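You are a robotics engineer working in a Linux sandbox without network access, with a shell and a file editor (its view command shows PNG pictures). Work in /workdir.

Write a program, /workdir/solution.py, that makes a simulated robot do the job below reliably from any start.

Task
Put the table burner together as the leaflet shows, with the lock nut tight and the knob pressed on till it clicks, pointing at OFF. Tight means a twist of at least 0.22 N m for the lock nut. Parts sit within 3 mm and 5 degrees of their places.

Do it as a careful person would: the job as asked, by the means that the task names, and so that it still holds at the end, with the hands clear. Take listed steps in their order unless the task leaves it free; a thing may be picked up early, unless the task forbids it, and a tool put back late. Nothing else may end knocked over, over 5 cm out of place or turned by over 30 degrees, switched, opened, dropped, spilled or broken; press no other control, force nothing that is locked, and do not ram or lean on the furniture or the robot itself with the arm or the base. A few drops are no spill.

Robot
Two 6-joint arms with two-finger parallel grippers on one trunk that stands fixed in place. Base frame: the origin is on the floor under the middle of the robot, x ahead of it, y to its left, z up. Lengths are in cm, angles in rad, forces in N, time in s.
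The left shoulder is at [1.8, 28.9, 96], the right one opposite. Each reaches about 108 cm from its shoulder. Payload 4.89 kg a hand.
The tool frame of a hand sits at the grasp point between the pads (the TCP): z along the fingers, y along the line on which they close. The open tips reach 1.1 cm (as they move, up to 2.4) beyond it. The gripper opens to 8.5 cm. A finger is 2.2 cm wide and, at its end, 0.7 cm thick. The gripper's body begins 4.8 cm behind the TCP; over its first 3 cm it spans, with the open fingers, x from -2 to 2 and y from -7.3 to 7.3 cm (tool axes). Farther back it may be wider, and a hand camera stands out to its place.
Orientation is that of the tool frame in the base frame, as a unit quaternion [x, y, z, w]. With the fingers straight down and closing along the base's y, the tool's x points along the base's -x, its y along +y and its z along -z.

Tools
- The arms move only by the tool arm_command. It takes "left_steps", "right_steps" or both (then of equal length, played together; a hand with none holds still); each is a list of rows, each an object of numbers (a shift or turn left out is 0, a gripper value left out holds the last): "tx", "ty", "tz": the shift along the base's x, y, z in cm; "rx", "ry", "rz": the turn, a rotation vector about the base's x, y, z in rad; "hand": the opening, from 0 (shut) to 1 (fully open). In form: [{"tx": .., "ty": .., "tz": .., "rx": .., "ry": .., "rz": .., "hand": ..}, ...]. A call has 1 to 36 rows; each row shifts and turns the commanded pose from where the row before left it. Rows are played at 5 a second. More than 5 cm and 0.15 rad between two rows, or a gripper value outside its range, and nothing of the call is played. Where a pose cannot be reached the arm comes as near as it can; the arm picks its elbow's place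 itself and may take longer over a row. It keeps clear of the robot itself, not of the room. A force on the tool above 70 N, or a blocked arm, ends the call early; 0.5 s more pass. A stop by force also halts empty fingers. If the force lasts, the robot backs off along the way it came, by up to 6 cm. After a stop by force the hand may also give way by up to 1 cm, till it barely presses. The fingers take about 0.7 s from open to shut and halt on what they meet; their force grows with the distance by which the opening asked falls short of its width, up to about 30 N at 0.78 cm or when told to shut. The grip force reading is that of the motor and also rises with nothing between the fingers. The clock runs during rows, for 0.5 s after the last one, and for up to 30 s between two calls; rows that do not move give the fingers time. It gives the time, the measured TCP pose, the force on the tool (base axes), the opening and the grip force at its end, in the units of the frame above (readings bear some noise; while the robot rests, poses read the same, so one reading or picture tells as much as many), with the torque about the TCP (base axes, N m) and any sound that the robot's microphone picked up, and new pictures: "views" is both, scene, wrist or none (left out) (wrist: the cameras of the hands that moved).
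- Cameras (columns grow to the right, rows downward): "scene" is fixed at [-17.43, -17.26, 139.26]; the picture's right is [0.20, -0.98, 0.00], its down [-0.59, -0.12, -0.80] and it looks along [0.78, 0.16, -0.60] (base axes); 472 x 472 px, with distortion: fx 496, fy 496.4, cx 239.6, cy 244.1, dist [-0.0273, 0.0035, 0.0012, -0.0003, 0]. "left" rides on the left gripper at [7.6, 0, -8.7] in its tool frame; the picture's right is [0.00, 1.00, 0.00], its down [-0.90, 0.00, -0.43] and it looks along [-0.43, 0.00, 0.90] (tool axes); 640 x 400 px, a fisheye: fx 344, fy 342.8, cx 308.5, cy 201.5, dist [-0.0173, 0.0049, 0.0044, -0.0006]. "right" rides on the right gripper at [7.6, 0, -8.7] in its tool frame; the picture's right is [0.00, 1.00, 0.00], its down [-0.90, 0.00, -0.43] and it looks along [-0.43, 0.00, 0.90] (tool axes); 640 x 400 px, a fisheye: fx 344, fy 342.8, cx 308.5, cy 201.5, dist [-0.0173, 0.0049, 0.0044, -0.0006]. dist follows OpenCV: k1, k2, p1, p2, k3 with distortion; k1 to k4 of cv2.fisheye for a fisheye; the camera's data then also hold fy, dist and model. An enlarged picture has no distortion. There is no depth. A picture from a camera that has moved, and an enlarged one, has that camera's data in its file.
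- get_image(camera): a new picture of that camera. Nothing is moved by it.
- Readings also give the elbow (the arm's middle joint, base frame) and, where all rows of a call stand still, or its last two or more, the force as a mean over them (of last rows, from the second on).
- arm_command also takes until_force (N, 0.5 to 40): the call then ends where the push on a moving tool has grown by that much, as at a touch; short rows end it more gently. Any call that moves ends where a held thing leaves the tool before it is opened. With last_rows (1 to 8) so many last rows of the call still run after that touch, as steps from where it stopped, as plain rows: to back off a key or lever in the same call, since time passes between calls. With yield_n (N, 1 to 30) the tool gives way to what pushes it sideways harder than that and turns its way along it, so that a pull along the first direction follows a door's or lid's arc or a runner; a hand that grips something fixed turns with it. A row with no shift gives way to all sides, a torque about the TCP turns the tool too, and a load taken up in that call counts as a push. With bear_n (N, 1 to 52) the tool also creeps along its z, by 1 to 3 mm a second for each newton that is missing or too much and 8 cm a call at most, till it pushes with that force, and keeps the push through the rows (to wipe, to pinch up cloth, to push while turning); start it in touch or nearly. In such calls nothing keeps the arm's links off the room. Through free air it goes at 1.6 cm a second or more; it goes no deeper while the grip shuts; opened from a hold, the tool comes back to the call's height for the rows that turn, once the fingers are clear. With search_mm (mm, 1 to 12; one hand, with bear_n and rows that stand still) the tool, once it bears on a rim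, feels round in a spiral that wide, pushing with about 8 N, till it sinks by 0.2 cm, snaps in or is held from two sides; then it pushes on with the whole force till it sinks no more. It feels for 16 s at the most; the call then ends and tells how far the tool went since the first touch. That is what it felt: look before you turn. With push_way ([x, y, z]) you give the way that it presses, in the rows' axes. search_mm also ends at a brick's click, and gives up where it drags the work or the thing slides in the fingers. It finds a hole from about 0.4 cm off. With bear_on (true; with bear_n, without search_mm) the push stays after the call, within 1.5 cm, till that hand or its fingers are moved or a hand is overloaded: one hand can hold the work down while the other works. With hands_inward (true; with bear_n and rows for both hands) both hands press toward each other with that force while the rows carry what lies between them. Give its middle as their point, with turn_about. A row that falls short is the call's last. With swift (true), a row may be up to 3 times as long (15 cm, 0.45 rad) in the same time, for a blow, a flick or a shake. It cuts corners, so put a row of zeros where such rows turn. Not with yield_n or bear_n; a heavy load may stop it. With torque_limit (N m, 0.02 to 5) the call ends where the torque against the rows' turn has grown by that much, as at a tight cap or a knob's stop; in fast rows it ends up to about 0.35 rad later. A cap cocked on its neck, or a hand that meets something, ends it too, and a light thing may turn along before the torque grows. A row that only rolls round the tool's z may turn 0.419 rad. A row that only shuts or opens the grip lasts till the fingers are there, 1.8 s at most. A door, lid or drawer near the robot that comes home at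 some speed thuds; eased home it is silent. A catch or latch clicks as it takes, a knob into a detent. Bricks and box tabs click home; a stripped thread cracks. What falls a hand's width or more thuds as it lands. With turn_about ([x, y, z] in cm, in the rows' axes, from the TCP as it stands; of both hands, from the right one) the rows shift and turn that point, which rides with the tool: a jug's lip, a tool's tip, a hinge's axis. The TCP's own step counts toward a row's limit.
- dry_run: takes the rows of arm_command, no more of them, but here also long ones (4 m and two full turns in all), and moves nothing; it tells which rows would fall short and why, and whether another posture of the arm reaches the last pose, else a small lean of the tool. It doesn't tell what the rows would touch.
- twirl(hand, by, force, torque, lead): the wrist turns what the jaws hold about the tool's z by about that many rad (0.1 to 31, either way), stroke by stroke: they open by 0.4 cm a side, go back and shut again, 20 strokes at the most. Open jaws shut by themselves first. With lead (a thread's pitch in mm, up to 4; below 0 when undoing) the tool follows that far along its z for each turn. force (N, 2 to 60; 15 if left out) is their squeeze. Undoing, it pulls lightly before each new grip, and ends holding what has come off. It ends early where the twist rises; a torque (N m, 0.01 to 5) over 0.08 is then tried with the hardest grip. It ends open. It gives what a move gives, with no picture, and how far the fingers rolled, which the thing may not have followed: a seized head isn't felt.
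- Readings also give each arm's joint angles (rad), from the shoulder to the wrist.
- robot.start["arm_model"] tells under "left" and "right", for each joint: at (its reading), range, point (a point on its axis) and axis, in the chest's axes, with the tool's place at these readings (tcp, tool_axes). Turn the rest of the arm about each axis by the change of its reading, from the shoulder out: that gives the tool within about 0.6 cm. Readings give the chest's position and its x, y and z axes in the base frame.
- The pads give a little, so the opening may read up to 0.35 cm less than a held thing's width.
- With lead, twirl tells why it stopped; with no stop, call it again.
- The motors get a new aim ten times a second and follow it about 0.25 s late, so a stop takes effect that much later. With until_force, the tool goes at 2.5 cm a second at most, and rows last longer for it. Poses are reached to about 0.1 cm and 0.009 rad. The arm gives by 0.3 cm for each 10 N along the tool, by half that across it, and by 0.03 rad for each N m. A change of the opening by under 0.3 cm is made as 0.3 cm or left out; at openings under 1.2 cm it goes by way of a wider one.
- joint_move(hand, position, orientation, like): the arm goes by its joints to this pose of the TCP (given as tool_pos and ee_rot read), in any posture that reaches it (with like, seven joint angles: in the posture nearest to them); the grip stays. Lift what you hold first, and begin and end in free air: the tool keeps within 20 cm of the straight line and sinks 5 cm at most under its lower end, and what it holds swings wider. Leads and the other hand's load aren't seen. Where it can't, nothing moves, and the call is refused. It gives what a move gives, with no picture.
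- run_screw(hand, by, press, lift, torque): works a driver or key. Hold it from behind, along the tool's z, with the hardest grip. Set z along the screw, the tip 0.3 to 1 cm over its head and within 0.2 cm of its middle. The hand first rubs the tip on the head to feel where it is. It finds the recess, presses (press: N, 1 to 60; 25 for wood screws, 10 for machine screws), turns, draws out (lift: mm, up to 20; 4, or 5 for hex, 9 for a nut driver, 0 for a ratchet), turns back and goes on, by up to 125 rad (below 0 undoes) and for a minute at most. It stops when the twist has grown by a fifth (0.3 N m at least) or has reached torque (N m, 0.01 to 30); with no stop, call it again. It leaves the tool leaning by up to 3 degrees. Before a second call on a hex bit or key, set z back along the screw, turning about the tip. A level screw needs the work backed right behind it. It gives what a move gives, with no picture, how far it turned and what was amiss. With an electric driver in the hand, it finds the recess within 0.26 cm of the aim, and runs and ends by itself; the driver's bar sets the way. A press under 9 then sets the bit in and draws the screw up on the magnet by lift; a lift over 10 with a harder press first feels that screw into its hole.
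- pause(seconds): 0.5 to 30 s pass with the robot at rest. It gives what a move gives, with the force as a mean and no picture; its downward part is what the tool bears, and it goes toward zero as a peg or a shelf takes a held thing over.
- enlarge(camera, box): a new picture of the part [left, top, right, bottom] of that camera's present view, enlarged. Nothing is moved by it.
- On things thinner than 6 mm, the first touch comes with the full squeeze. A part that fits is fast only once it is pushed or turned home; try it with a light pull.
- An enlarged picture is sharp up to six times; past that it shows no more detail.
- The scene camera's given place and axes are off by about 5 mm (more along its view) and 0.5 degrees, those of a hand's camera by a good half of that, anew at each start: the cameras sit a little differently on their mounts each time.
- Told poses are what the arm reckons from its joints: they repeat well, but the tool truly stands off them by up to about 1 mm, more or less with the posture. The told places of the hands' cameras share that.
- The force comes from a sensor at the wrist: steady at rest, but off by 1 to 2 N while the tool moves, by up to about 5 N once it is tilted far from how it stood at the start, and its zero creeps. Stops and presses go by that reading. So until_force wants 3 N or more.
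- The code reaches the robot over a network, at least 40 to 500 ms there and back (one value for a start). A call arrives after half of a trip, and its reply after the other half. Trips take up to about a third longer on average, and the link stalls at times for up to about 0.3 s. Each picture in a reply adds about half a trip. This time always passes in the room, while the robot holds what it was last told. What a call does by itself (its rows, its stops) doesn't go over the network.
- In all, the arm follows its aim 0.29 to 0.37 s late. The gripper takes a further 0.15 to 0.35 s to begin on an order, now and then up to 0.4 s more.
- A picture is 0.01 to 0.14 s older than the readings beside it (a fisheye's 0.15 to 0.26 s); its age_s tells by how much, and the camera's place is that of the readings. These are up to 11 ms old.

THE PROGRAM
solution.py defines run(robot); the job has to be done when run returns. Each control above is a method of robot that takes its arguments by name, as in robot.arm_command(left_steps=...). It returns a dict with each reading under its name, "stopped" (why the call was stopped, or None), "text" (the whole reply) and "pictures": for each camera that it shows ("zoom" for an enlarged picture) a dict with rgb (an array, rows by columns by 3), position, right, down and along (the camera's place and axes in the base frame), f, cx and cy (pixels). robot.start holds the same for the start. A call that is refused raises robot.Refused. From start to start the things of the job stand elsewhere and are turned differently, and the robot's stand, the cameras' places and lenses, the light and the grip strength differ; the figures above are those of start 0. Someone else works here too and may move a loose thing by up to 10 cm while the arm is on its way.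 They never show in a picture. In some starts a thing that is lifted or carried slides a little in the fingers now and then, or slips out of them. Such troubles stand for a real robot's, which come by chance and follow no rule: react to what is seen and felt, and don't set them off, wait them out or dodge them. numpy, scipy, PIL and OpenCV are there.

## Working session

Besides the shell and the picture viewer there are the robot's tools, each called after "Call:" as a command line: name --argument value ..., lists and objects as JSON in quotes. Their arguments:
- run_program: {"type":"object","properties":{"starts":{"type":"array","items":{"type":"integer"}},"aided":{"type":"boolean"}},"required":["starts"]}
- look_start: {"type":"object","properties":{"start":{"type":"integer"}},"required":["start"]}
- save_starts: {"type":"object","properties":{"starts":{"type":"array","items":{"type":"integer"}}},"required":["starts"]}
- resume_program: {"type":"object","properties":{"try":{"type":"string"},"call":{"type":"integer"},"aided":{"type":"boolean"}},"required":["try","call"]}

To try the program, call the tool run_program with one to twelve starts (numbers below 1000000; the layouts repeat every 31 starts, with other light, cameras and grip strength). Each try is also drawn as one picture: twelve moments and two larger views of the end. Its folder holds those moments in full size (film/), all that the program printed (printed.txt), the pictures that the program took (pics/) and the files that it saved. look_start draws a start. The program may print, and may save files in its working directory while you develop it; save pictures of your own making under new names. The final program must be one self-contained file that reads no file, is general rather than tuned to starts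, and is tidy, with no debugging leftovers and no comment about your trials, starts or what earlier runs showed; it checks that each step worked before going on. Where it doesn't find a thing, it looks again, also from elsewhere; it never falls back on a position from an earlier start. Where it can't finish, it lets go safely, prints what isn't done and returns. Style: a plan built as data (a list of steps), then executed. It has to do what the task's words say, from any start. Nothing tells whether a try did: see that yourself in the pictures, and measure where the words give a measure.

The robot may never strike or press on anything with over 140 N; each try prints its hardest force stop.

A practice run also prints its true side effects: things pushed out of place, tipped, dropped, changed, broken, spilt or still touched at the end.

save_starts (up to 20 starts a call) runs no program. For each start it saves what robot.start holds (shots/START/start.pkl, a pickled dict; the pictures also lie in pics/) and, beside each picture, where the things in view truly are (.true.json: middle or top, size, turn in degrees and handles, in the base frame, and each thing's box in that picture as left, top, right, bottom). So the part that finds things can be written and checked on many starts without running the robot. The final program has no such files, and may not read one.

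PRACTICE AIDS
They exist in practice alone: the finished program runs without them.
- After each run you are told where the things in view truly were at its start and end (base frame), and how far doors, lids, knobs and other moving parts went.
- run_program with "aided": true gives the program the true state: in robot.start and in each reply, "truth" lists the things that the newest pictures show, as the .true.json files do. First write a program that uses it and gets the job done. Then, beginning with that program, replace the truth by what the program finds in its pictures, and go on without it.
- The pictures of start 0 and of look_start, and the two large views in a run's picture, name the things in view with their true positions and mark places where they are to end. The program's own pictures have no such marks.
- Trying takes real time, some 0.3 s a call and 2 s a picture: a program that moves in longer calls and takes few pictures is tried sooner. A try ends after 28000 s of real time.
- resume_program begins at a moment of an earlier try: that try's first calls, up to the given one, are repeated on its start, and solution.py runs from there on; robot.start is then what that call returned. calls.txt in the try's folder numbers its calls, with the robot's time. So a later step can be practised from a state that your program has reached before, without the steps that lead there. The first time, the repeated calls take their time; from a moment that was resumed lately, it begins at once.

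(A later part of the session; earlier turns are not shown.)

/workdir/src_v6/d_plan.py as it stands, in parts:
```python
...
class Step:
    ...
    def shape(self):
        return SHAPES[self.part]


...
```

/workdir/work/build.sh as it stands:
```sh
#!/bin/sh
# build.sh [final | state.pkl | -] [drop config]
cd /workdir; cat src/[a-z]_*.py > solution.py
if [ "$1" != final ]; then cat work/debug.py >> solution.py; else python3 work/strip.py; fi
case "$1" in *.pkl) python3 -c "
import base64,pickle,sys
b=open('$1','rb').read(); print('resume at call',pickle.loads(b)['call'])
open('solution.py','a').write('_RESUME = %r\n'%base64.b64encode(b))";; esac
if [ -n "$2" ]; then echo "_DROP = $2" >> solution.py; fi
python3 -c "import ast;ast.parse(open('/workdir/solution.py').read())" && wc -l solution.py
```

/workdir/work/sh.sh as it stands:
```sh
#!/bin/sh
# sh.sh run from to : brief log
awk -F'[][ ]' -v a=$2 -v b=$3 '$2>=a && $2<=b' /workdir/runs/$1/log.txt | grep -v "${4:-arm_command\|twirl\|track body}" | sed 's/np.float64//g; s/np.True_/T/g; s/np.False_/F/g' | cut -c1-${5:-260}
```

```bash
cd /workdir && cat work/mid.py; for r in "029_start1026 255 270" "029_start1027 262 272" "029_start1029 352 380"; do echo "== $r"; work/sh.sh $r "twirl\|track body" 200 | head -60; done; grep -n "STEP" runs/029_start1026/log.txt runs/029_start1027/log.txt runs/029_start1029/log.txt
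```

```text
"""mid.py run step dropcall : resume inside a step, just after a drop"""
import sys,pickle,base64,glob,os,re
run,i,n=sys.argv[1],int(sys.argv[2]),int(sys.argv[3])
os.system(f'/workdir/work/build.sh runs/{run}/dbg/state{i:02d}.pkl')
st=pickle.load(open(f'/workdir/runs/{run}/dbg/state{i:02d}.pkl','rb'))
v=min(k for k in (int(f[-7:-4]) for f in glob.glob(f'/workdir/runs/{run}/dbg/view*.pkl')) if k>st['call'])
d=pickle.load(open(f'/workdir/runs/{run}/dbg/view{v:03d}.pkl','rb')); d['truth']=None
l=[x for x in open(f'/workdir/runs/{run}/log.txt') if x.startswith(f'[{n} ') and 'DROP' in x][0]
p=[float(x) for x in re.findall(r'\[([^\]]*)\]',l)[1].split()]
open('/workdir/solution.py','a').write('_MID = %r\n'%base64.b64encode(pickle.dumps((d,p)))); print(v,p)
== 029_start1026 255 270
[255 686s]     arm_command 15  [8.53] [57.21, -7.16, 97.94] F [-0.8, 0.1, 0.6] M [-0.02, -0.12, 0.0] w 8.51 0.10 
[256 686s] search small enamel disc [([59.3, -3.9, 83.5], 89, 0.76), ([60.5, -4.0, 83.2], 109, 0.47), ([59.6, -4.0, 83.4], 106, 0.46), ([60.0, -4.2, 83.5], 100, 0.44), ([60.0, -4.2, 83.3], 71, 0.43)] 
[256 686s] fallen [([59.3, -3.9, 83.5], 89, 0.77, T, [0.7, 0.7]), ([60.4, -4.1, 83.3], 107, 0.49, T, [1.0, 0.9]), ([59.6, -4.0, 83.4], 104, 0.48, T, [0.6, 0.9]), ([60.2, -4.1, 83.3], 99, 0.46, T, [0.9
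[256 686s] FOUND [59.3  -3.89 83.52] lean 89 0.77 ('TRUE', [59.4, -4.0, 83.4], 90)
[256 686s] grip 48.40 (False, (45.8), 1.4, (0.614515444088223))
[257 697s]     arm_command 16  [5.6] [59.34, -3.96, 89.74] F [-0.7, 0.7, 0.7] M [-0.1, -0.11, 0.0] w 5.59 0.00 
[258 697s] track small enamel disc at [58.65 -3.54 83.43] lean 89.7 head 62.2 change [ 0.01 -0.08  0.02  0.28  0.   -0.12] match 0.70 colour 0.71 0.5s ('TRUE', [59.4, -4.0, 83.4], [80.4, 86.4], 63.0, 
[259 700s]     arm_command 3   [59.51, -3.96, 87.19] F [-0.7, 0.0, 0.5] M [-0.01, -0.11, 0.0] w 5.59 0.10 
[260 702s]     arm_command 6 {'until_force': 5.0}  [59.55, -3.95, 85.15] F [-0.6, -0.2, 1.1] M [0.01, -0.09, 0.01] w 5.59 0.00 
[261 703s]     arm_command 2  [0.0] [59.55, -3.95, 85.17] F [-0.4, -0.3, 1.3] M [0.04, -0.08, 0.01] w 4.22 33.00 
[262 706s]     arm_command 7   [59.49, -3.95, 88.11] F [-0.9, -0.1, -0.2] M [0.01, -0.13, -0.02] w 4.22 32.50 
[263 706s] track small enamel disc at [58.61 -3.47 86.43] lean 89.7 head 62.3 change [ 0.07  0.06 -0.02  0.04  0.07  0.01] match 0.76 colour 0.50 0.5s ('TRUE', [59.4, -3.9, 86.3], [83.4, 89.3], 62.0, 
[263 706s] track small enamel disc at [58.57 -3.45 86.5 ] lean 89.3 head 62.4 change [ 0.07  0.13 -0.07 -0.34  0.11  0.52] match 0.78 colour 0.50 0.2s ('TRUE', [59.4, -3.9, 86.3], [83.4, 89.3], 62.0, 
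[263 706s] slide -0.06 0.76
[263 706s] set down [ 30.95 -14.27  76.11] 90.00 0.23 0.14
[264 711s]     arm_command 18   [43.06, -9.93, 85.24] F [-0.5, 0.3, 0.4] M [-0.06, -0.08, 0.0] w 0.00 17.30 stopped in row 9 (right hand): the held thing left the tool; the commanded pose is now the m
[264 711s] TROUBLE a move was stopped in row 9 (right hand): the held thing left the tool; the commanded pose is now the measured one
[265 712s]     arm_command 5   [43.02, -9.97, 88.25] F [-0.9, 0.0, 0.2] M [-0.02, -0.14, -0.01] w 0.00 17.50 
[266 716s]     arm_command 8  [8.53] [36.3, -9.96, 98.14] F [-0.1, 0.3, 0.2] M [-0.03, -0.03, -0.01] w 8.51 0.10 
[267 716s] search small enamel disc [([35.0, -10.9, 74.8], 0, 0.75), ([46.5, 20.8, 74.8], 0, 0.67), ([46.7, 21.0, 74.8], 0, 0.67), ([43.6, 17.9, 74.7], 0, 0.55), ([34.4, 22.0, 74.8], 0, 0.53)] 0.9s
[268 716s] track small enamel disc at [ 35.15 -10.84  73.7 ] lean 0.0 head 0.0 change [ 0.13  0.07 -0.34  0.    0.    0.  ] match 0.51 colour 1.00 0.6s ('TRUE', [35.2, -11.0, 74.7], [74.0, 75.5], 89.0
[269 716s] track small enamel disc at [45.91 20.53 73.99] lean 0.0 head 0.0 change [-0.55 -0.3  -0.06  0.    0.    0.  ] match 0.39 colour 0.78 0.4s ('TRUE', [35.2, -11.0, 74.7], [74.0, 75.5], 89.0, 1
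[270 716s] track small enamel disc at [45.91 20.25 73.98] lean 0.0 head 0.0 change [-0.76 -0.72 -0.03  0.    0.    0.  ] match 0.41 colour 0.67 0.4s ('TRUE', [35.2, -11.0, 74.7], [74.0, 75.5], 89.0, 1
== 029_start1027 262 272
[262 621s]     arm_command 3   [87.87, -4.27, 83.67] F [0.4, 0.0, -0.6] M [-0.01, 0.01, 0.0] w 2.64 0.10 
[263 623s]     arm_command 6 {'until_force': 5.0}  [88.36, -4.26, 81.7] F [-0.4, 0.2, 0.0] M [-0.06, -0.06, -0.01] w 2.64 0.00 
[264 625s]     arm_command 2  [0.0] [88.36, -4.26, 81.71] F [0.0, 0.1, 0.4] M [-0.07, -0.03, -0.01] w 1.21 34.00 
[265 627s]     arm_command 7   [88.36, -4.27, 84.72] F [0.2, 0.2, -2.3] M [-0.03, -0.03, -0.02] w 1.21 33.20 
[266 627s] track pan support at [87.83 -4.3  77.35] lean 2.5 head 5.0 change [-0.15  0.03 -0.02 -0.11  0.6  -0.07] match 0.94 colour 1.00 0.6s ('TRUE', [90.2, -4.1, 81.1], [77.3, 85.0], -175.0, 3)
[266 627s] slide 0.00 0.94
[267 630s]     arm_command 6  [1.81] [82.43, -3.29, 86.14] F [0.2, 0.8, -0.9] M [-0.13, -0.02, -0.02] w 1.85 0.00 
[268 631s]     arm_command 2  [0.0] [82.41, -3.32, 86.11] F [0.2, 0.7, -1.0] M [-0.11, -0.02, -0.02] w 0.00 27.30 
[268 631s] DROP at share 0.14 [82.41 -3.32 86.11] w 0.00
[268 631s] TROUBLE dropped for a test
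[269 633s]     arm_command 5   [81.83, -2.95, 89.07] F [-0.1, 1.0, -1.0] M [-0.16, -0.06, -0.05] w 0.00 27.50 
[270 637s]     arm_command 11  [8.53] [52.07, -6.02, 103.92] F [0.0, -0.1, -0.2] M [0.02, -0.01, -0.01] w 8.51 0.00 
[272 640s]     arm_command 9  [8.53] [30.01, -7.0, 103.04] F [0.3, 0.0, -0.4] M [0.0, 0.02, 0.0] w 8.51 0.10 
== 029_start1029 352 380
[352 823s]     arm_command 2  [0.0] [89.41, 3.09, 81.94] F [-1.0, -0.4, 0.4] M [-0.07, -0.12, 0.01] w 1.20 26.90 
[353 825s]     arm_command 7   [89.43, 3.09, 84.95] F [-0.5, -0.1, -1.9] M [0.0, -0.08, -0.01] w 1.20 26.90 
[354 825s] track pan support at [89.08  3.11 77.58] lean 2.6 head -7.3 change [ 0.07 -0.    0.02 -0.51 -0.3  -0.24] match 0.95 colour 1.00 0.7s ('TRUE', [91.5, 2.7, 81.1], [77.3, 85.0], 173.0, 3)
[354 825s] slide -0.01 0.95
[355 832s]     arm_command 24   [48.33, 4.36, 90.48] F [-0.1, 0.3, -0.5] M [0.01, 0.03, -0.02] w 1.20 26.40 
[357 832s] track pan support at [48.36  4.38 83.12] lean 0.4 head -45.8 change [-0.03  0.    0.01  0.11  0.06 -0.05] match 0.92 colour 1.00 0.4s ('TRUE', [49.9, 2.7, 86.8], [83.1, 90.5], 134.0, 0)
[358 834s]     arm_command 2 {'until_force': 5.0}  [48.33, 4.19, 90.02] F [-0.4, 0.3, -0.4] M [0.0, -0.01, -0.01] w 1.20 26.90 
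[359 836s]     arm_command 2   [48.33, 4.2, 90.04] F [-0.6, 0.4, -0.5] M [-0.02, -0.03, 0.0] w 1.20 26.80 
[360 836s] track pan support at [48.37  4.22 82.68] lean 0.4 head -46.4 change [-0.    0.01 -0.   -0.06  0.06 -0.1 ] match 0.90 colour 1.00 0.6s ('TRUE', [49.9, 2.5, 86.3], [82.6, 90.1], 134.0, 0)
[361 838s]     arm_command 3 {'until_force': 5.0}  [48.34, 4.33, 89.48] F [-0.7, 0.0, -0.6] M [0.04, -0.06, 0.02] w 1.20 27.00 
[362 839s]     arm_command 9 {'until_force': 5.0}  [48.35, 4.29, 89.06] F [-0.1, 0.3, -1.1] M [-0.01, 0.01, -0.04] w 1.20 26.90 stopped in row 4 (right hand): the force on the tool changed by as much 
[362 839s] gap 1.66
[363 848s]     arm_command 2 {'bear_n': 10, 'search_mm': 4, 'push_way': [0, 0, -1]}  [48.53, 4.03, 87.4] F [-1.7, 0.9, 0.6] M [-0.09, -0.11, -0.1] w 1.20 26.60 the right tool went since the first touc
[363 848s] gap after search 0.00
[364 850s]     arm_command 2  [2.21] [48.53, 4.03, 87.4] F [-0.6, 0.1, 1.1] M [0.02, -0.04, 0.0] w 2.16 0.00 
[365 852s]     arm_command 7   [47.71, 4.83, 91.16] F [-0.2, 0.4, 1.1] M [-0.02, 0.0, -0.03] w 2.16 0.10 
[366 855s]     arm_command 6  [8.53] [45.75, 6.99, 97.07] F [-0.3, 0.1, 0.2] M [-0.01, -0.02, -0.02] w 8.52 0.00 
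[367 855s] track pan support at [48.3   4.34 80.03] lean 2.0 head -46.1 change [-0.06 -0.01 -0.01  0.18 -0.37  0.09] match 0.92 colour 1.00 0.6s ('TRUE', [50.0, 2.5, 83.6], [79.8, 87.5], 134.0, 3)
[367 855s] confirm pan support [-0.07 -0.01 -0.    0.18  2.13  0.09] 0.92
[367 855s] ==== STEP 9 pan support
[368 859s]     arm_command 11  [8.53] [65.5, -5.37, 112.9] F [0.2, -0.5, 0.5] M [0.07, -0.01, -0.02] w 8.52 0.00 
[369 859s] grip 1.37 (True, 0.0, 1.4, (10.774375019246712))
[370 864s]     arm_command 16  [2.61] [88.16, -1.29, 86.3] F [-0.5, 0.0, 0.2] M [0.01, -0.08, -0.01] w 2.59 0.00 
[371 864s] track pan support at [88.47 -1.27 74.57] lean 2.9 head -7.0 change [ 0.03  0.07  0.07 -0.09 -0.35 -0.43] match 0.97 colour 1.00 0.6s ('TRUE', [91.0, -1.7, 78.1], [74.3, 82.0], 173.0, 3)
[372 866s]     arm_command 3   [88.51, -1.3, 83.83] F [-1.1, 0.5, 0.4] M [-0.08, -0.13, -0.02] w 2.59 0.20 
[373 868s]     arm_command 5 {'until_force': 5.0}  [88.97, -1.27, 81.87] F [-0.8, -0.6, 0.0] M [0.09, -0.1, 0.02] w 2.59 0.10 
[374 869s]     arm_command 2  [0.0] [88.97, -1.29, 81.89] F [-0.6, -1.1, 0.3] M [0.01, -0.07, 0.01] w 1.20 26.60 
[375 871s]     arm_command 7   [88.95, -1.27, 84.92] F [-0.9, -0.1, -0.1] M [0.01, -0.12, 0.0] w 0.00 22.20 stopped in row 7 (right hand): the held thing left the tool; the commanded pose is now the m
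[375 871s] TROUBLE a move was stopped in row 7 (right hand): the held thing left the tool; the commanded pose is now the measured one
[376 873s]     arm_command 4   [88.37, -1.18, 87.89] F [-0.9, -0.4, -0.1] M [0.04, -0.12, 0.0] w 0.00 21.50 
[377 877s]     arm_command 13  [8.53] [52.02, -6.1, 103.94] F [-0.7, -0.1, 0.2] M [0.01, -0.11, -0.02] w 8.52 0.10 
[379 880s]     arm_command 9  [8.53] [29.99, -6.98, 103.08] F [0.0, -0.2, 0.0] M [0.04, 0.0, 0.0] w 8.52 0.00 
[380 880s] search block [([20.9, -30.7, 75.3], 0, 0.37), ([19.8, -30.8, 75.3], 0, 0.32), ([20.9, -28.5, 75.3], 0, 0.29), ([20.9, -16.7, 75.3], 0, 0.29), ([20.9, -25.7, 75.3], 0, 0.29)] 0.8s
runs/029_start1026/log.txt:74:[54 87s] ==== STEP 0 drip dish
runs/029_start1026/log.txt:142:[108 200s] ==== STEP 1 burner base
runs/029_start1026/log.txt:167:[129 241s] ==== STEP 2 lock nut
runs/029_start1026/log.txt:221:[170 509s] ==== STEP 3 small flame crown
runs/029_start1026/log.txt:290:[226 629s] ==== STEP 4 small enamel disc
runs/029_start1027/log.txt:54:[35 58s] ==== STEP 0 drip dish
runs/029_start1027/log.txt:79:[56 96s] ==== STEP 1 burner base
runs/029_start1027/log.txt:105:[77 132s] ==== STEP 2 lock nut
runs/029_start1027/log.txt:140:[105 341s] ==== STEP 3 small flame crown
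runs/029_start1027/log.txt:165:[126 374s] ==== STEP 4 small enamel disc
runs/029_start1027/log.txt:193:[147 409s] ==== STEP 5 large flame crown
runs/029_start1027/log.txt:218:[168 445s] ==== STEP 6 enamel ring
runs/029_start1027/log.txt:243:[189 479s] ==== STEP 7 gas knob
runs/029_start1027/log.txt:273:[214 520s] ==== STEP 8 pan support
runs/029_start1027/log.txt:299:[235 557s] ==== STEP 9 pan support
runs/029_start1027/log.txt:326:[257 612s] ==== STEP 10 pan support
runs/029_start1027/log.txt:383:[301 782s] ==== STEP 11 pan support
runs/029_start1029/log.txt:53:[34 58s] ==== STEP 0 drip dish
runs/029_start1029/log.txt:109:[80 141s] ==== STEP 1 burner base
runs/029_start1029/log.txt:134:[101 178s] ==== STEP 2 lock nut
runs/029_start1029/log.txt:169:[129 419s] ==== STEP 3 small flame crown
runs/029_start1029/log.txt:221:[172 495s] ==== STEP 4 small enamel disc
runs/029_start1029/log.txt:270:[207 556s] ==== STEP 5 large flame crown
runs/029_start1029/log.txt:297:[229 601s] ==== STEP 6 enamel ring
runs/029_start1029/log.txt:348:[268 672s] ==== STEP 7 gas knob
runs/029_start1029/log.txt:442:[345 810s] ==== STEP 8 pan support
runs/029_start1029/log.txt:469:[367 855s] ==== STEP 9 pan support
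runs/029_start1029/log.txt:719:[547 1204s] ==== STEP 10 pan support
runs/029_start1029/log.txt:979:[724 1559s] ==== STEP 11 pan support
```

```bash
cd /workdir && sed -i "s/and 'DROP' in x\]\[0\]/and ('DROP' in x or 'held thing' in x)][0]/; s/\[1\].split()\]/[1].replace(',',' ').split()]/" work/mid.py && python3 work/mid.py 029_start1026 4 264 && echo "_ONLY = [4]" >> solution.py; tail -c 100 solution.py
```

```text
resume at call 226
1759 solution.py
228 [43.06, -9.93, 85.24]
AAAAAAAAAAAAAAAAAAAPA/lHSUYowFdHJ1dGiUTnVdlChHQEWHrhR64UhHwCPcKPXCj1xHQFVPXCj1wo9lhpQu'
_ONLY = [4]
```

Call:
resume_program --try "029_start1026" --call 265 --aided true

```text
start 1026: the program ran to its end; ended at 816 s after 47 calls; force stops 0; side effects: none; picture: runs/034_start1026/film.png
truly, at the start (base frame, cm): burner body middle [56.9, -3.7, 78.8], turned 4.0 degrees; pan support middle [91.3, -8.8, 78.1], turned -178.0 degrees; pan support middle [91.2, -4.4, 78.1], turned -178.0 degrees; pan support middle [91.1, 0.0, 78.1], turned -178.0 degrees; pan support middle [91.0, 4.4, 78.1], turned -178.0 degrees; drip dish middle [31.7, 3.8, 74.7], turned -2.0 degrees; burner base middle [31.0, -14.4, 75.0], turned 2.0 degrees; small flame crown middle [66.1, -23.5, 75.0], turned 1.0 degrees; small enamel disc middle [83.6, -19.8, 74.7], turned 20.0 degrees; large flame crown middle [78.2, 4.9, 75.0], turned 8.0 degrees; enamel ring middle [77.3, -9.2, 74.7], turned 0.0 degrees; lock nut middle [41.1, -10.8, 74.6], turned -6.0 degrees; gas knob middle [51.1, -23.4, 75.1], turned -8.0 degrees; leaflet middle [49.2, 24.8, 87.3], turned 0.0 degrees
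truly, at the end (base frame, cm): burner body middle [56.9, -3.7, 78.8], turned 4.0 degrees; pan support middle [91.3, -8.8, 78.1], turned -178.0 degrees; pan support middle [91.2, -4.4, 78.1], turned -178.0 degrees; pan support middle [91.1, 0.0, 78.1], turned -178.0 degrees; pan support middle [91.0, 4.4, 78.1], turned -178.0 degrees; drip dish middle [56.9, -2.5, 80.7], turned -4.0 degrees; burner base middle [56.8, -2.4, 81.8], turned 3.0 degrees; small flame crown middle [56.8, -2.5, 83.5], turned 113.0 degrees; small enamel disc middle [56.9, -2.5, 84.6], turned 56.0 degrees; large flame crown middle [78.2, 4.9, 75.0], turned 8.0 degrees; enamel ring middle [77.3, -9.2, 74.7], turned 0.0 degrees; lock nut middle [56.8, -2.5, 81.9], turned -30.0 degrees; gas knob middle [51.1, -23.4, 75.1], turned -8.0 degrees; leaflet middle [49.2, 24.8, 87.3], turned 0.0 degrees
```

```bash
cd /workdir && python3 work/mid.py 029_start1029 9 375 && echo "_ONLY = [9, 10]" >> solution.py
```

```text
resume at call 367
1759 solution.py
369 [88.95, -1.27, 84.92]
```

Call:
resume_program --try "029_start1029" --call 376 --aided true

```text
start 1029: the program ran to its end; ended at 1668 s after 236 calls; force stops 0; side effects: gr knob on the floor; picture: runs/035_start1029/film.png
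truly, at the start (base frame, cm): burner body middle [55.5, -4.5, 78.8], turned -1.0 degrees; pan support middle [89.9, -10.4, 78.1], turned 173.0 degrees; pan support middle [90.4, -6.1, 78.1], turned 173.0 degrees; pan support middle [91.0, -1.7, 78.1], turned 173.0 degrees; pan support middle [91.5, 2.7, 78.1], turned 173.0 degrees; drip dish middle [32.3, 3.6, 74.7], turned -12.0 degrees; burner base middle [28.0, -18.1, 75.0], turned -5.0 degrees; small flame crown middle [71.3, -20.9, 75.0], turned -19.0 degrees; small enamel disc middle [80.6, -22.0, 74.7], turned 20.0 degrees; large flame crown middle [75.5, 5.7, 75.0], turned -1.0 degrees; enamel ring middle [76.3, -9.9, 74.7], turned -7.0 degrees; lock nut middle [39.6, -14.2, 74.6], turned -6.0 degrees; gas knob middle [39.1, -23.3, 75.1], turned -4.0 degrees; leaflet middle [56.8, 25.8, 87.3], turned -4.0 degrees
truly, at the end (base frame, cm): burner body middle [55.5, -4.5, 78.8], turned -1.0 degrees; pan support middle [90.0, -10.4, 78.1], turned 173.0 degrees; pan support middle [61.3, 2.3, 83.6], turned 44.0 degrees; pan support middle [49.8, -8.8, 83.6], turned -136.0 degrees; pan support middle [50.0, 2.5, 83.6], turned 134.0 degrees; drip dish middle [55.6, -3.2, 80.7], turned -10.0 degrees; burner base middle [55.6, -3.2, 81.8], turned -5.0 degrees; small flame crown middle [55.5, -3.3, 83.5], turned 15.0 degrees; small enamel disc middle [55.5, -3.4, 84.6], turned 18.0 degrees; large flame crown middle [55.6, -3.2, 83.1], turned -1.0 degrees; enamel ring middle [55.6, -3.2, 84.3], turned 9.0 degrees; lock nut middle [55.5, -3.3, 81.9], turned -21.0 degrees; gas knob middle [53.9, -95.6, 1.1], turned 76.0 degrees; leaflet middle [56.8, 25.8, 87.3], turned -4.0 degrees
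The pan support: the fingers met something on their way down
The pan support: the fingers met something on their way down
The pan support: the fingers met something on their way down
The pan support: the fingers met something on their way down
The pan support: the fingers met something on their way down
The pan support: the fingers met something on their way down
The pan support: the fingers met something on their way down
```

```bash
cd /workdir && python3 work/mid.py 029_start1027 10 268 && echo "_ONLY = [10, 11]" >> solution.py
```

```text
resume at call 257
1759 solution.py
259 [82.41, -3.32, 86.11]
```

Call:
resume_program --try "029_start1027" --call 269 --aided true

```text
start 1027: the program ran to its end; ended at 837 s after 74 calls; force stops 0; side effects: none; picture: runs/036_start1027/film.png
truly, at the start (base frame, cm): burner body middle [56.5, -8.3, 78.8], turned -5.0 degrees; pan support middle [90.5, -8.5, 78.1], turned -175.0 degrees; pan support middle [90.2, -4.1, 78.1], turned -175.0 degrees; pan support middle [89.8, 0.3, 78.1], turned -175.0 degrees; pan support middle [89.4, 4.7, 78.1], turned -175.0 degrees; drip dish middle [30.8, 1.6, 74.7], turned -4.0 degrees; burner base middle [29.1, -17.0, 75.0], turned 14.0 degrees; small flame crown middle [73.7, -22.3, 75.0], turned 14.0 degrees; small enamel disc middle [83.2, -21.9, 74.7], turned 9.0 degrees; large flame crown middle [76.6, 4.4, 75.0], turned -3.0 degrees; enamel ring middle [77.2, -10.5, 74.7], turned 1.0 degrees; lock nut middle [39.9, -11.5, 74.6], turned -6.0 degrees; gas knob middle [40.4, -18.8, 75.1], turned 1.0 degrees; leaflet middle [62.1, 27.4, 87.3], turned -6.0 degrees
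truly, at the end (base frame, cm): burner body middle [56.5, -8.3, 78.8], turned -5.0 degrees; pan support middle [61.8, -13.3, 83.7], turned -50.0 degrees; pan support middle [62.7, -1.9, 83.6], turned 40.0 degrees; pan support middle [50.6, -12.3, 83.6], turned -140.0 degrees; pan support middle [51.5, -1.0, 83.6], turned 130.0 degrees; drip dish middle [56.7, -7.1, 80.7], turned -6.0 degrees; burner base middle [56.7, -7.1, 81.8], turned 15.0 degrees; small flame crown middle [56.6, -7.1, 83.5], turned 15.0 degrees; small enamel disc middle [56.6, -7.2, 84.6], turned 11.0 degrees; large flame crown middle [56.7, -7.1, 83.1], turned -3.0 degrees; enamel ring middle [56.7, -7.1, 84.3], turned 0.0 degrees; lock nut middle [56.6, -7.1, 81.9], turned -24.0 degrees; gas knob middle [55.5, -19.9, 81.4], turned -6.0 degrees; leaflet middle [62.1, 27.4, 87.3], turned -6.0 degrees
```

```bash
cd /workdir && cp work/final_v2.py solution.py; work/sh.sh 035_start1029 360 620 "twirl\|track body\|arm_command\|slot\|search block\|track block" 230 | grep -v "track pan support at \[8[789]\.\|search\|track pan support at \[9" | head -120
```

```text
[368 874s] ==== STEP 9 pan support
[379 895s] track pan support at [ 87.45 -10.12  74.46] lean 3.1 head -7.4 change [ 0.07 -0.07 -0.03 -0.12  0.08 -0.47] match 0.92 colour 1.00 0.4s ('TRUE', [89.9, -10.4, 78.1], [74.3, 82.0], 173.0, 3)
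[381 902s] change at [87.99 -5.22 81.87]
[385 910s] fallen [([92.5, -1.7, 77.1], 65, 0.89, T, [1.0, 1.0]), ([91.6, -2.8, 76.9], 72, 0.68, F, [0.0, 0.5]), ([90.9, -2.7, 78.2], 87, 0.65, T, [0.2, 0.8]), ([91.8, -1.5, 76.7], 73, 0.73, F, [1.0, 1.0]), ([92.1, -1.6, 76.8], 65
[385 910s] FOUND [92.53 -1.66 77.05] lean 65 0.89 ('TRUE', [91.7, -1.7, 75.9], 65)
[385 910s] grip 26.30 (False, 20.80333333333333, 1.4, (10.078472169138557))
[389 949s] TROUBLE the fingers met something on their way down
[401 970s] track pan support at [ 87.44 -10.14  74.46] lean 3.1 head -7.4 change [ 0.07 -0.08 -0.03 -0.21  0.1  -0.48] match 0.89 colour 1.00 0.4s ('TRUE', [89.9, -10.4, 78.1], [74.3, 82.0], 173.0, 3)
[403 978s] change at [90.79 -4.42 76.37]
[407 987s] fallen [([91.1, -2.8, 77.1], 87, 0.65, F, [0.0, 0.5]), ([92.0, -1.7, 75.2], 88, 0.73, F, [1.0, 0.5]), ([92.0, -1.7, 76.9], 64, 0.76, T, [1.0, 0.9]), ([87.0, -0.2, 79.0], 176, 0.58, T, [0.0, 0.2]), ([86.7, -3.1, 79.0], 1
[407 987s] FOUND [92.   -1.67 76.92] lean 64 0.76 ('TRUE', [91.7, -1.7, 75.9], 65)
[407 987s] grip 31.88 (False, 20.80333333333333, 1.4, (26.35726841573792))
[411 1025s] TROUBLE the fingers met something on their way down
[423 1048s] track pan support at [ 87.49 -10.16  74.47] lean 3.3 head -7.4 change [ 0.08 -0.08 -0.04 -0.3   0.3  -0.48] match 0.92 colour 1.00 0.4s ('TRUE', [90.0, -10.4, 78.1], [74.2, 82.0], 173.0, 3)
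[425 1055s] change at [91.99 -4.02 76.37]
[429 1064s] fallen [([91.9, -1.6, 76.9], 27, 0.75, F, [1.0, 1.0]), ([91.2, -2.8, 76.7], 89, 0.62, F, [0.1, 0.5]), ([89.7, -1.4, 78.5], 96, 0.59, T, [1.0, 0.5]), ([87.2, -0.0, 79.1], 177, 0.62, T, [0.2, 0.2]), ([92.6, -1.7, 77.2], 
[429 1064s] FOUND [92.55 -1.68 77.16] lean 66 0.80 ('TRUE', [91.7, -1.7, 75.9], 65)
[429 1064s] grip 36.13 (False, 20.80333333333333, 1.4, (8.651571820974072))
[433 1102s] TROUBLE the fingers met something on their way down
[445 1123s] track pan support at [ 87.47 -10.12  74.48] lean 3.3 head -7.4 change [ 0.07 -0.04 -0.04  0.03  0.27 -0.44] match 0.88 colour 1.00 0.4s ('TRUE', [90.0, -10.4, 78.1], [74.2, 82.0], 173.0, 3)
[447 1131s] change at [91.99 -4.02 76.37]
[451 1139s] fallen [([91.2, -2.8, 76.7], 89, 0.65, F, [0.1, 0.3]), ([92.5, -1.7, 77.1], 65, 0.88, T, [1.0, 1.0]), ([91.3, -2.8, 78.4], 86, 0.55, T, [0.1, 0.9]), ([89.7, -1.4, 78.7], 95, 0.58, T, [1.0, 0.5]), ([91.6, -2.8, 78.8], 9
[451 1139s] FOUND [92.53 -1.65 77.11] lean 65 0.88 ('TRUE', [91.7, -1.7, 75.9], 65)
[451 1139s] grip 41.49 (False, 20.80333333333333, 1.4, (10.377084148882105))
[455 1177s] TROUBLE the fingers met something on their way down
[467 1198s] track pan support at [ 87.48 -10.15  74.52] lean 3.3 head -7.4 change [ 0.08 -0.08 -0.03 -0.24  0.32 -0.49] match 0.90 colour 1.00 0.4s ('TRUE', [90.0, -10.4, 78.1], [74.2, 82.0], 173.0, 3)
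[469 1206s] change at [91.59 -4.42 76.47]
[473 1215s] fallen [([91.8, -2.9, 77.0], 64, 0.71, F, [0.1, 0.5]), ([91.1, -3.1, 78.8], 27, 0.54, T, [0.0, 1.0]), ([87.2, -0.1, 79.2], 177, 0.64, T, [0.3, 0.2]), ([92.6, -1.7, 77.2], 66, 0.78, T, [1.0, 0.9]), ([92.6, -1.7, 77.2], 
[473 1215s] FOUND [92.58 -1.68 77.17] lean 66 0.81 ('TRUE', [91.7, -1.7, 75.9], 65)
[473 1215s] grip 46.44 (False, 20.80333333333333, 1.4, (9.225238072152))
[477 1251s] TROUBLE the fingers met something on their way down
[489 1273s] track pan support at [ 87.51 -10.15  74.47] lean 3.3 head -7.3 change [ 0.08 -0.08 -0.03 -0.16  0.25 -0.37] match 0.93 colour 1.00 0.3s ('TRUE', [90.0, -10.4, 78.1], [74.2, 82.0], 173.0, 3)
[491 1280s] change at [91.99 -4.02 76.37]
[495 1288s] fallen [([91.2, -2.8, 76.8], 89, 0.64, F, [0.1, 0.7]), ([89.6, -1.4, 78.9], 95, 0.6, T, [1.0, 0.4]), ([92.6, -1.7, 77.1], 66, 0.85, T, [1.0, 1.0]), ([91.6, -2.9, 78.7], 92, 0.51, T, [0.2, 0.4]), ([91.5, -1.6, 77.4], 84
[495 1288s] FOUND [92.59 -1.67 77.12] lean 66 0.85 ('TRUE', [91.7, -1.7, 75.9], 65)
[495 1288s] grip 51.36 (False, 20.80333333333333, 1.4, (9.20574485383482))
[499 1326s] TROUBLE the fingers met something on their way down
[511 1347s] track pan support at [ 87.5  -10.1   74.46] lean 3.3 head -7.5 change [ 0.08 -0.03 -0.04 -0.21  0.31 -0.6 ] match 0.89 colour 1.00 0.4s ('TRUE', [90.0, -10.4, 78.1], [74.2, 82.0], 173.0, 3)
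[513 1355s] change at [91.59 -4.42 76.37]
[517 1364s] fallen [([91.2, -2.8, 76.7], 89, 0.66, F, [0.1, 0.7]), ([91.2, -2.8, 78.9], 87, 0.6, T, [0.0, 1.0]), ([92.6, -1.7, 77.1], 66, 0.83, T, [1.0, 1.0]), ([91.2, -2.8, 76.7], 89, 0.66, F, [0.0, 0.4]), ([89.9, -1.4, 78.6], 92
[517 1364s] FOUND [92.59 -1.66 77.11] lean 66 0.83 ('TRUE', [91.7, -1.7, 75.9], 65)
[517 1364s] grip 56.64 (False, 20.80333333333333, 1.4, (9.079700165930483))
[521 1402s] TROUBLE the fingers met something on their way down
[533 1424s] track pan support at [ 87.47 -10.15  74.46] lean 3.4 head -7.4 change [ 0.08 -0.08 -0.04 -0.23  0.44 -0.54] match 0.90 colour 1.00 0.4s ('TRUE', [90.0, -10.4, 78.1], [74.2, 82.0], 173.0, 3)
[535 1432s] change at [90.79 -4.42 76.37]
[539 1441s] fallen [([91.1, -2.8, 77.1], 87, 0.66, F, [0.2, 0.7]), ([89.6, -1.4, 78.7], 96, 0.58, T, [1.0, 0.3]), ([92.0, -2.9, 78.6], 96, 0.52, T, [0.1, 0.5]), ([87.1, -0.1, 79.0], 177, 0.59, T, [0.0, 0.1]), ([91.7, -3.1, 76.9], 
[539 1441s] change at [99.19  1.58 74.07]
[543 1478s] fallen [([95.7, -2.3, 76.2], 86, 0.56, F, [1.0, 0.8]), ([94.1, -2.1, 78.0], 33, 0.6, T, [0.5, 0.5]), ([95.0, -3.5, 77.1], 123, 0.54, T, [0.0, 0.6]), ([94.7, -3.5, 77.3], 101, 0.44, T, [0.2, 0.7]), ([95.4, -2.3, 75.4], 
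[543 1478s] change at [87.99  2.38 76.37]
[547 1513s] fallen [([92.4, -2.3, 77.2], 63, 0.68, T, [1.0, 0.8]), ([89.0, -1.1, 78.9], 115, 0.64, T, [1.0, 0.7]), ([89.0, -1.5, 78.9], 115, 0.6, T, [0.7, 0.8]), ([89.1, -1.1, 79.4], 103, 0.62, T, [1.0, 0.6]), ([92.0, -1.7, 77.0],
[547 1513s] change at [92.59 -1.66 76.37]
[551 1542s] fallen [([92.5, -1.9, 77.0], 65, 0.85, T, [1.0, 1.0]), ([92.5, -1.7, 77.1], 65, 0.82, T, [1.0, 1.0]), ([91.2, -2.3, 78.5], 67, 0.49, F, [0.4, 1.0]), ([91.8, -1.8, 76.7], 69, 0.73, F, [1.0, 0.9]), ([91.4, -2.8, 77.3], 6
[551 1542s] FOUND [92.52 -1.9  77.  ] lean 65 0.85 ('TRUE', [91.7, -1.7, 75.9], 65)
[551 1542s] grip 60.44 (False, 20.80333333333333, 1.4, (25.62997992097633))
[558 1578s] slide 0.16 0.88
[558 1578s] set down [76.33 -9.87 76.54] 53.00 40.71 59.66
[562 1591s] FOUND [76.33 -9.87 76.54] lean 53 0.00 ('TRUE', [76.0, -10.4, 75.0], 53)
[562 1591s] grip 4.28 (True, 0.0, 1.4, (26.999999999999982))
[564 1594s] track pan support at [ 73.87 -14.12  74.61] lean 53.5 head 60.1 change [ 0.19  0.   -0.18 -0.46  0.47  0.07] match 0.97 colour 1.00 0.7s ('TRUE', [76.0, -10.4, 75.0], [70.1, 80.0], -119.0, 53)
[569 1602s] track pan support at [ 73.86 -14.11  77.65] lean 53.3 head 60.2 change [-0.04 -0.    0.02  0.28 -0.04  0.05] match 0.96 colour 1.00 0.7s ('TRUE', [76.0, -10.4, 78.0], [73.1, 83.0], -119.0, 53)
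[569 1602s] slide -0.04 0.96
[572 1608s] track pan support at [ 48.04 -10.41  83.15] lean 0.3 head 43.5 change [-0.01 -0.   -0.02 -0.03  0.12 -0.03] match 0.95 colour 0.92 0.5s ('TRUE', [49.6, -8.9, 86.8], [83.1, 90.6], -136.0, 1)
[575 1612s] track pan support at [ 48.1  -10.45  82.66] lean 0.4 head 44.0 change [ 0.05  0.01  0.02 -0.12 -0.28  0.03] match 0.96 colour 0.54 0.6s ('TRUE', [49.6, -8.9, 86.4], [82.6, 90.1], -136.0, 1)
[577 1616s] gap -0.04
[581 1623s] track pan support at [ 48.12 -10.48  79.91] lean 3.3 head 43.9 change [ 0.04 -0.06 -0.15  0.24  0.79  0.05] match 0.87 colour 1.00 0.7s ('TRUE', [49.8, -8.8, 83.6], [79.8, 87.5], -136.0, 3)
[581 1623s] confirm pan support [ 0.03 -0.06 -0.16  0.24  3.29  0.05] 0.87
[581 1623s] ==== STEP 10 pan support
[583 1628s] grip 1.47 (True, 0.0, 1.4, (10.911798163467681))
[590 1640s] slide 0.03 0.93
[593 1646s] track pan support at [63.11  4.08 83.23] lean 0.9 head -135.9 change [-0.07 -0.08  0.    0.42  0.27  0.13] match 0.88 colour 1.00 0.7s ('TRUE', [61.5, 2.4, 86.9], [83.2, 90.7], 44.0, 1)
[596 1650s] track pan support at [63.16  4.06 82.72] lean 0.3 head -136.3 change [ 0.    0.02  0.02 -0.   -0.05  0.08] match 0.92 colour 1.00 0.7s ('TRUE', [61.5, 2.4, 86.4], [82.7, 90.2], 44.0, 1)
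[598 1655s] gap -0.10
[602 1662s] track pan support at [63.08  4.05 79.94] lean 3.2 head -136.2 change [ 0.   -0.06 -0.12 -0.08  0.69 -0.03] match 0.86 colour 1.00 0.5s ('TRUE', [61.3, 2.3, 83.6], [79.8, 87.5], 44.0, 3)
[602 1662s] confirm pan support [-0.   -0.06 -0.12 -0.08  3.19 -0.03] 0.86
[603 1668s] END
```

```bash
cd /workdir && work/sh.sh 035_start1029 385 390 "twirl" 250 | grep -v "fallen\|search"; work/sh.sh 035_start1029 408 412 "twirl" 250| grep -v "fallen\|search"; work/sh.sh 035_start1029 551 559 "twirl" 250| grep -v "fallen\|search"; ls runs/035_start1029/dbg | grep "^38[0-9]\|^409\|^55[0-9]"
```

```text
[385 910s] FOUND [92.53 -1.66 77.05] lean 65 0.89 ('TRUE', [91.7, -1.7, 75.9], 65)
[385 910s] grip 26.30 (False, 20.80333333333333, 1.4, (10.078472169138557))
[386 945s]     arm_command 13  [2.61] [89.61, -1.32, 83.54] F [-0.2, 0.2, 0.7] M [-0.04, -0.01, -0.01] w 2.59 0.00 
[387 945s] track pan support at [87.34 -1.09 76.49] lean 64.7 head -6.2 change [-0.1   0.   -0.07  0.03 -0.21  0.22] match 0.92 colour 1.00 0.8s ('TRUE', [91.7, -1.7, 75.9], [71.2, 80.5], 173.0, 65)
[388 947s]     arm_command 3   [89.92, -1.37, 81.14] F [-0.8, 0.0, 0.5] M [0.0, -0.1, 0.0] w 2.59 0.10 
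[389 949s]     arm_command 5 {'until_force': 5.0}  [90.08, -1.36, 80.12] F [-0.3, 0.3, 1.5] M [-0.06, -0.01, 0.0] w 2.59 0.00 stopped in row 4 (right hand): the force on the tool changed by as much as was asked; the commanded pose now lies on the row
[389 949s] TROUBLE the fingers met something on their way down
[390 950s]     arm_command 5   [89.62, -1.32, 83.08] F [-0.5, -0.2, 0.1] M [0.01, -0.07, -0.01] w 2.59 0.00 
[408 1022s]     arm_command 14  [2.61] [91.97, -1.54, 81.1] F [-1.4, -0.1, 1.1] M [0.01, -0.11, 0.0] w 2.57 0.00 
[409 1022s] track pan support at [87.25 -1.1  76.45] lean 64.8 head -10.0 change [-0.1   0.    0.4  -0.15  1.16 -0.16] match 0.89 colour 0.85 0.7s ('TRUE', [91.7, -1.7, 75.9], [71.2, 80.5], 173.0, 65)
[410 1024s]     arm_command 3   [93.32, -1.65, 80.25] F [-6.8, 2.3, 21.7] M [-0.83, 0.32, -0.22] w 2.59 1.50 
[411 1025s]     arm_command 8 {'until_force': 5.0}  [93.42, -1.66, 80.06] F [-1.3, 0.1, 2.2] M [-0.04, -0.08, 0.01] w 2.57 0.00 stopped in row 3 (right hand): the force on the tool changed by as much as was asked; the commanded pose now lies on the r
[411 1025s] TROUBLE the fingers met something on their way down
[412 1027s]     arm_command 5   [92.24, -1.31, 82.85] F [-1.2, 0.3, 0.4] M [-0.02, -0.13, -0.03] w 2.57 0.00 
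[551 1542s] FOUND [92.52 -1.9  77.  ] lean 65 0.85 ('TRUE', [91.7, -1.7, 75.9], 65)
[551 1542s] grip 60.44 (False, 20.80333333333333, 1.4, (25.62997992097633))
[552 1571s]     arm_command 13  [2.61] [90.94, -1.07, 84.19] F [-1.2, 1.0, 1.0] M [-0.11, -0.07, -0.06] w 2.57 0.10 
[553 1571s] track pan support at [87.31 -1.13 76.41] lean 64.7 head -13.5 change [-0.1  -0.01 -0.11 -0.3  -0.11  1.97] match 0.91 colour 1.00 0.5s ('TRUE', [91.7, -1.7, 75.9], [71.2, 80.5], 173.0, 65)
[554 1573s]     arm_command 3   [91.74, -1.55, 81.94] F [-1.2, 0.4, 1.6] M [-0.03, -0.04, -0.03] w 2.57 0.00 
[555 1575s]     arm_command 5 {'until_force': 5.0}  [92.53, -1.68, 80.27] F [-0.8, 0.9, 3.9] M [-0.16, 0.05, -0.03] w 2.57 0.20 
[556 1576s]     arm_command 2  [0.0] [92.5, -1.66, 80.25] F [-2.2, 1.5, 2.7] M [-0.05, -0.1, -0.05] w 1.20 27.00 
[557 1578s]     arm_command 7   [92.57, -1.74, 83.15] F [-1.3, 0.0, -1.3] M [0.01, -0.12, -0.01] w 1.20 26.50 
[558 1578s] track pan support at [87.33 -1.17 79.28] lean 64.4 head -13.6 change [-0.    0.05 -0.06  0.31 -0.23  0.02] match 0.66 colour 1.00 0.5s ('TRUE', [91.7, -1.9, 78.8], [74.2, 83.5], 167.0, 65)
[558 1578s] track pan support at [87.43 -1.16 79.6 ] lean 68.4 head -12.5 change [-0.25  0.05  0.16  0.29  3.7   0.85] match 0.91 colour 1.00 0.3s ('TRUE', [91.7, -1.9, 78.8], [74.2, 83.5], 167.0, 65)
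[558 1578s] slide 0.16 0.88
[558 1578s] set down [76.33 -9.87 76.54] 53.00 40.71 59.66
[559 1584s]     arm_command 16   [75.88, -10.49, 82.67] F [-2.3, -1.6, -2.1] M [0.19, -0.25, -0.07] w 1.20 27.40 
387_pan_support.jpg
409_pan_support.jpg
553_pan_support.jpg
558_pan_support.jpg
```

```bash
cd /workdir && python3 - <<'E'
import cv2,numpy as np
ims=[cv2.imread(f'runs/035_start1029/dbg/{n}_pan_support.jpg') for n in (387,409,553,558)]
ims=[cv2.resize(i,(640,int(i.shape[0]*640/i.shape[1]))) for i in ims]
h=max(i.shape[0] for i in ims); ims=[np.pad(i,((0,h-i.shape[0]),(0,0),(0,0))) for i in ims]
cv2.imwrite('work/a.png',np.vstack([np.hstack(ims[:2]),np.hstack(ims[2:])]))
E
grep "held thing left" runs/0[0-9][0-9]_*/printed.txt | grep -c "pan support"; grep -h "pan support" runs/027_*/printed.txt runs/028_*/printed.txt runs/032_*/printed.txt | cut -c1-90 | sort | uniq -c
```

```text
9
      1 Stopped, as the pan support is not to be seen. Not done: pan support.
      1 Stopped, as the small flame crown is not to be seen. Not done: small flame crown, small en
      1 The pan support: a move was stopped in row 16 (right hand): the held thing left the tool; 
      1 The pan support: a move was stopped in row 7 (right hand): the held thing left the tool; t
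      5 The pan support: it does not go into its place
      3 The pan support: it does not sit well in the fingers
      1 The pan support: it met something on its way down
```

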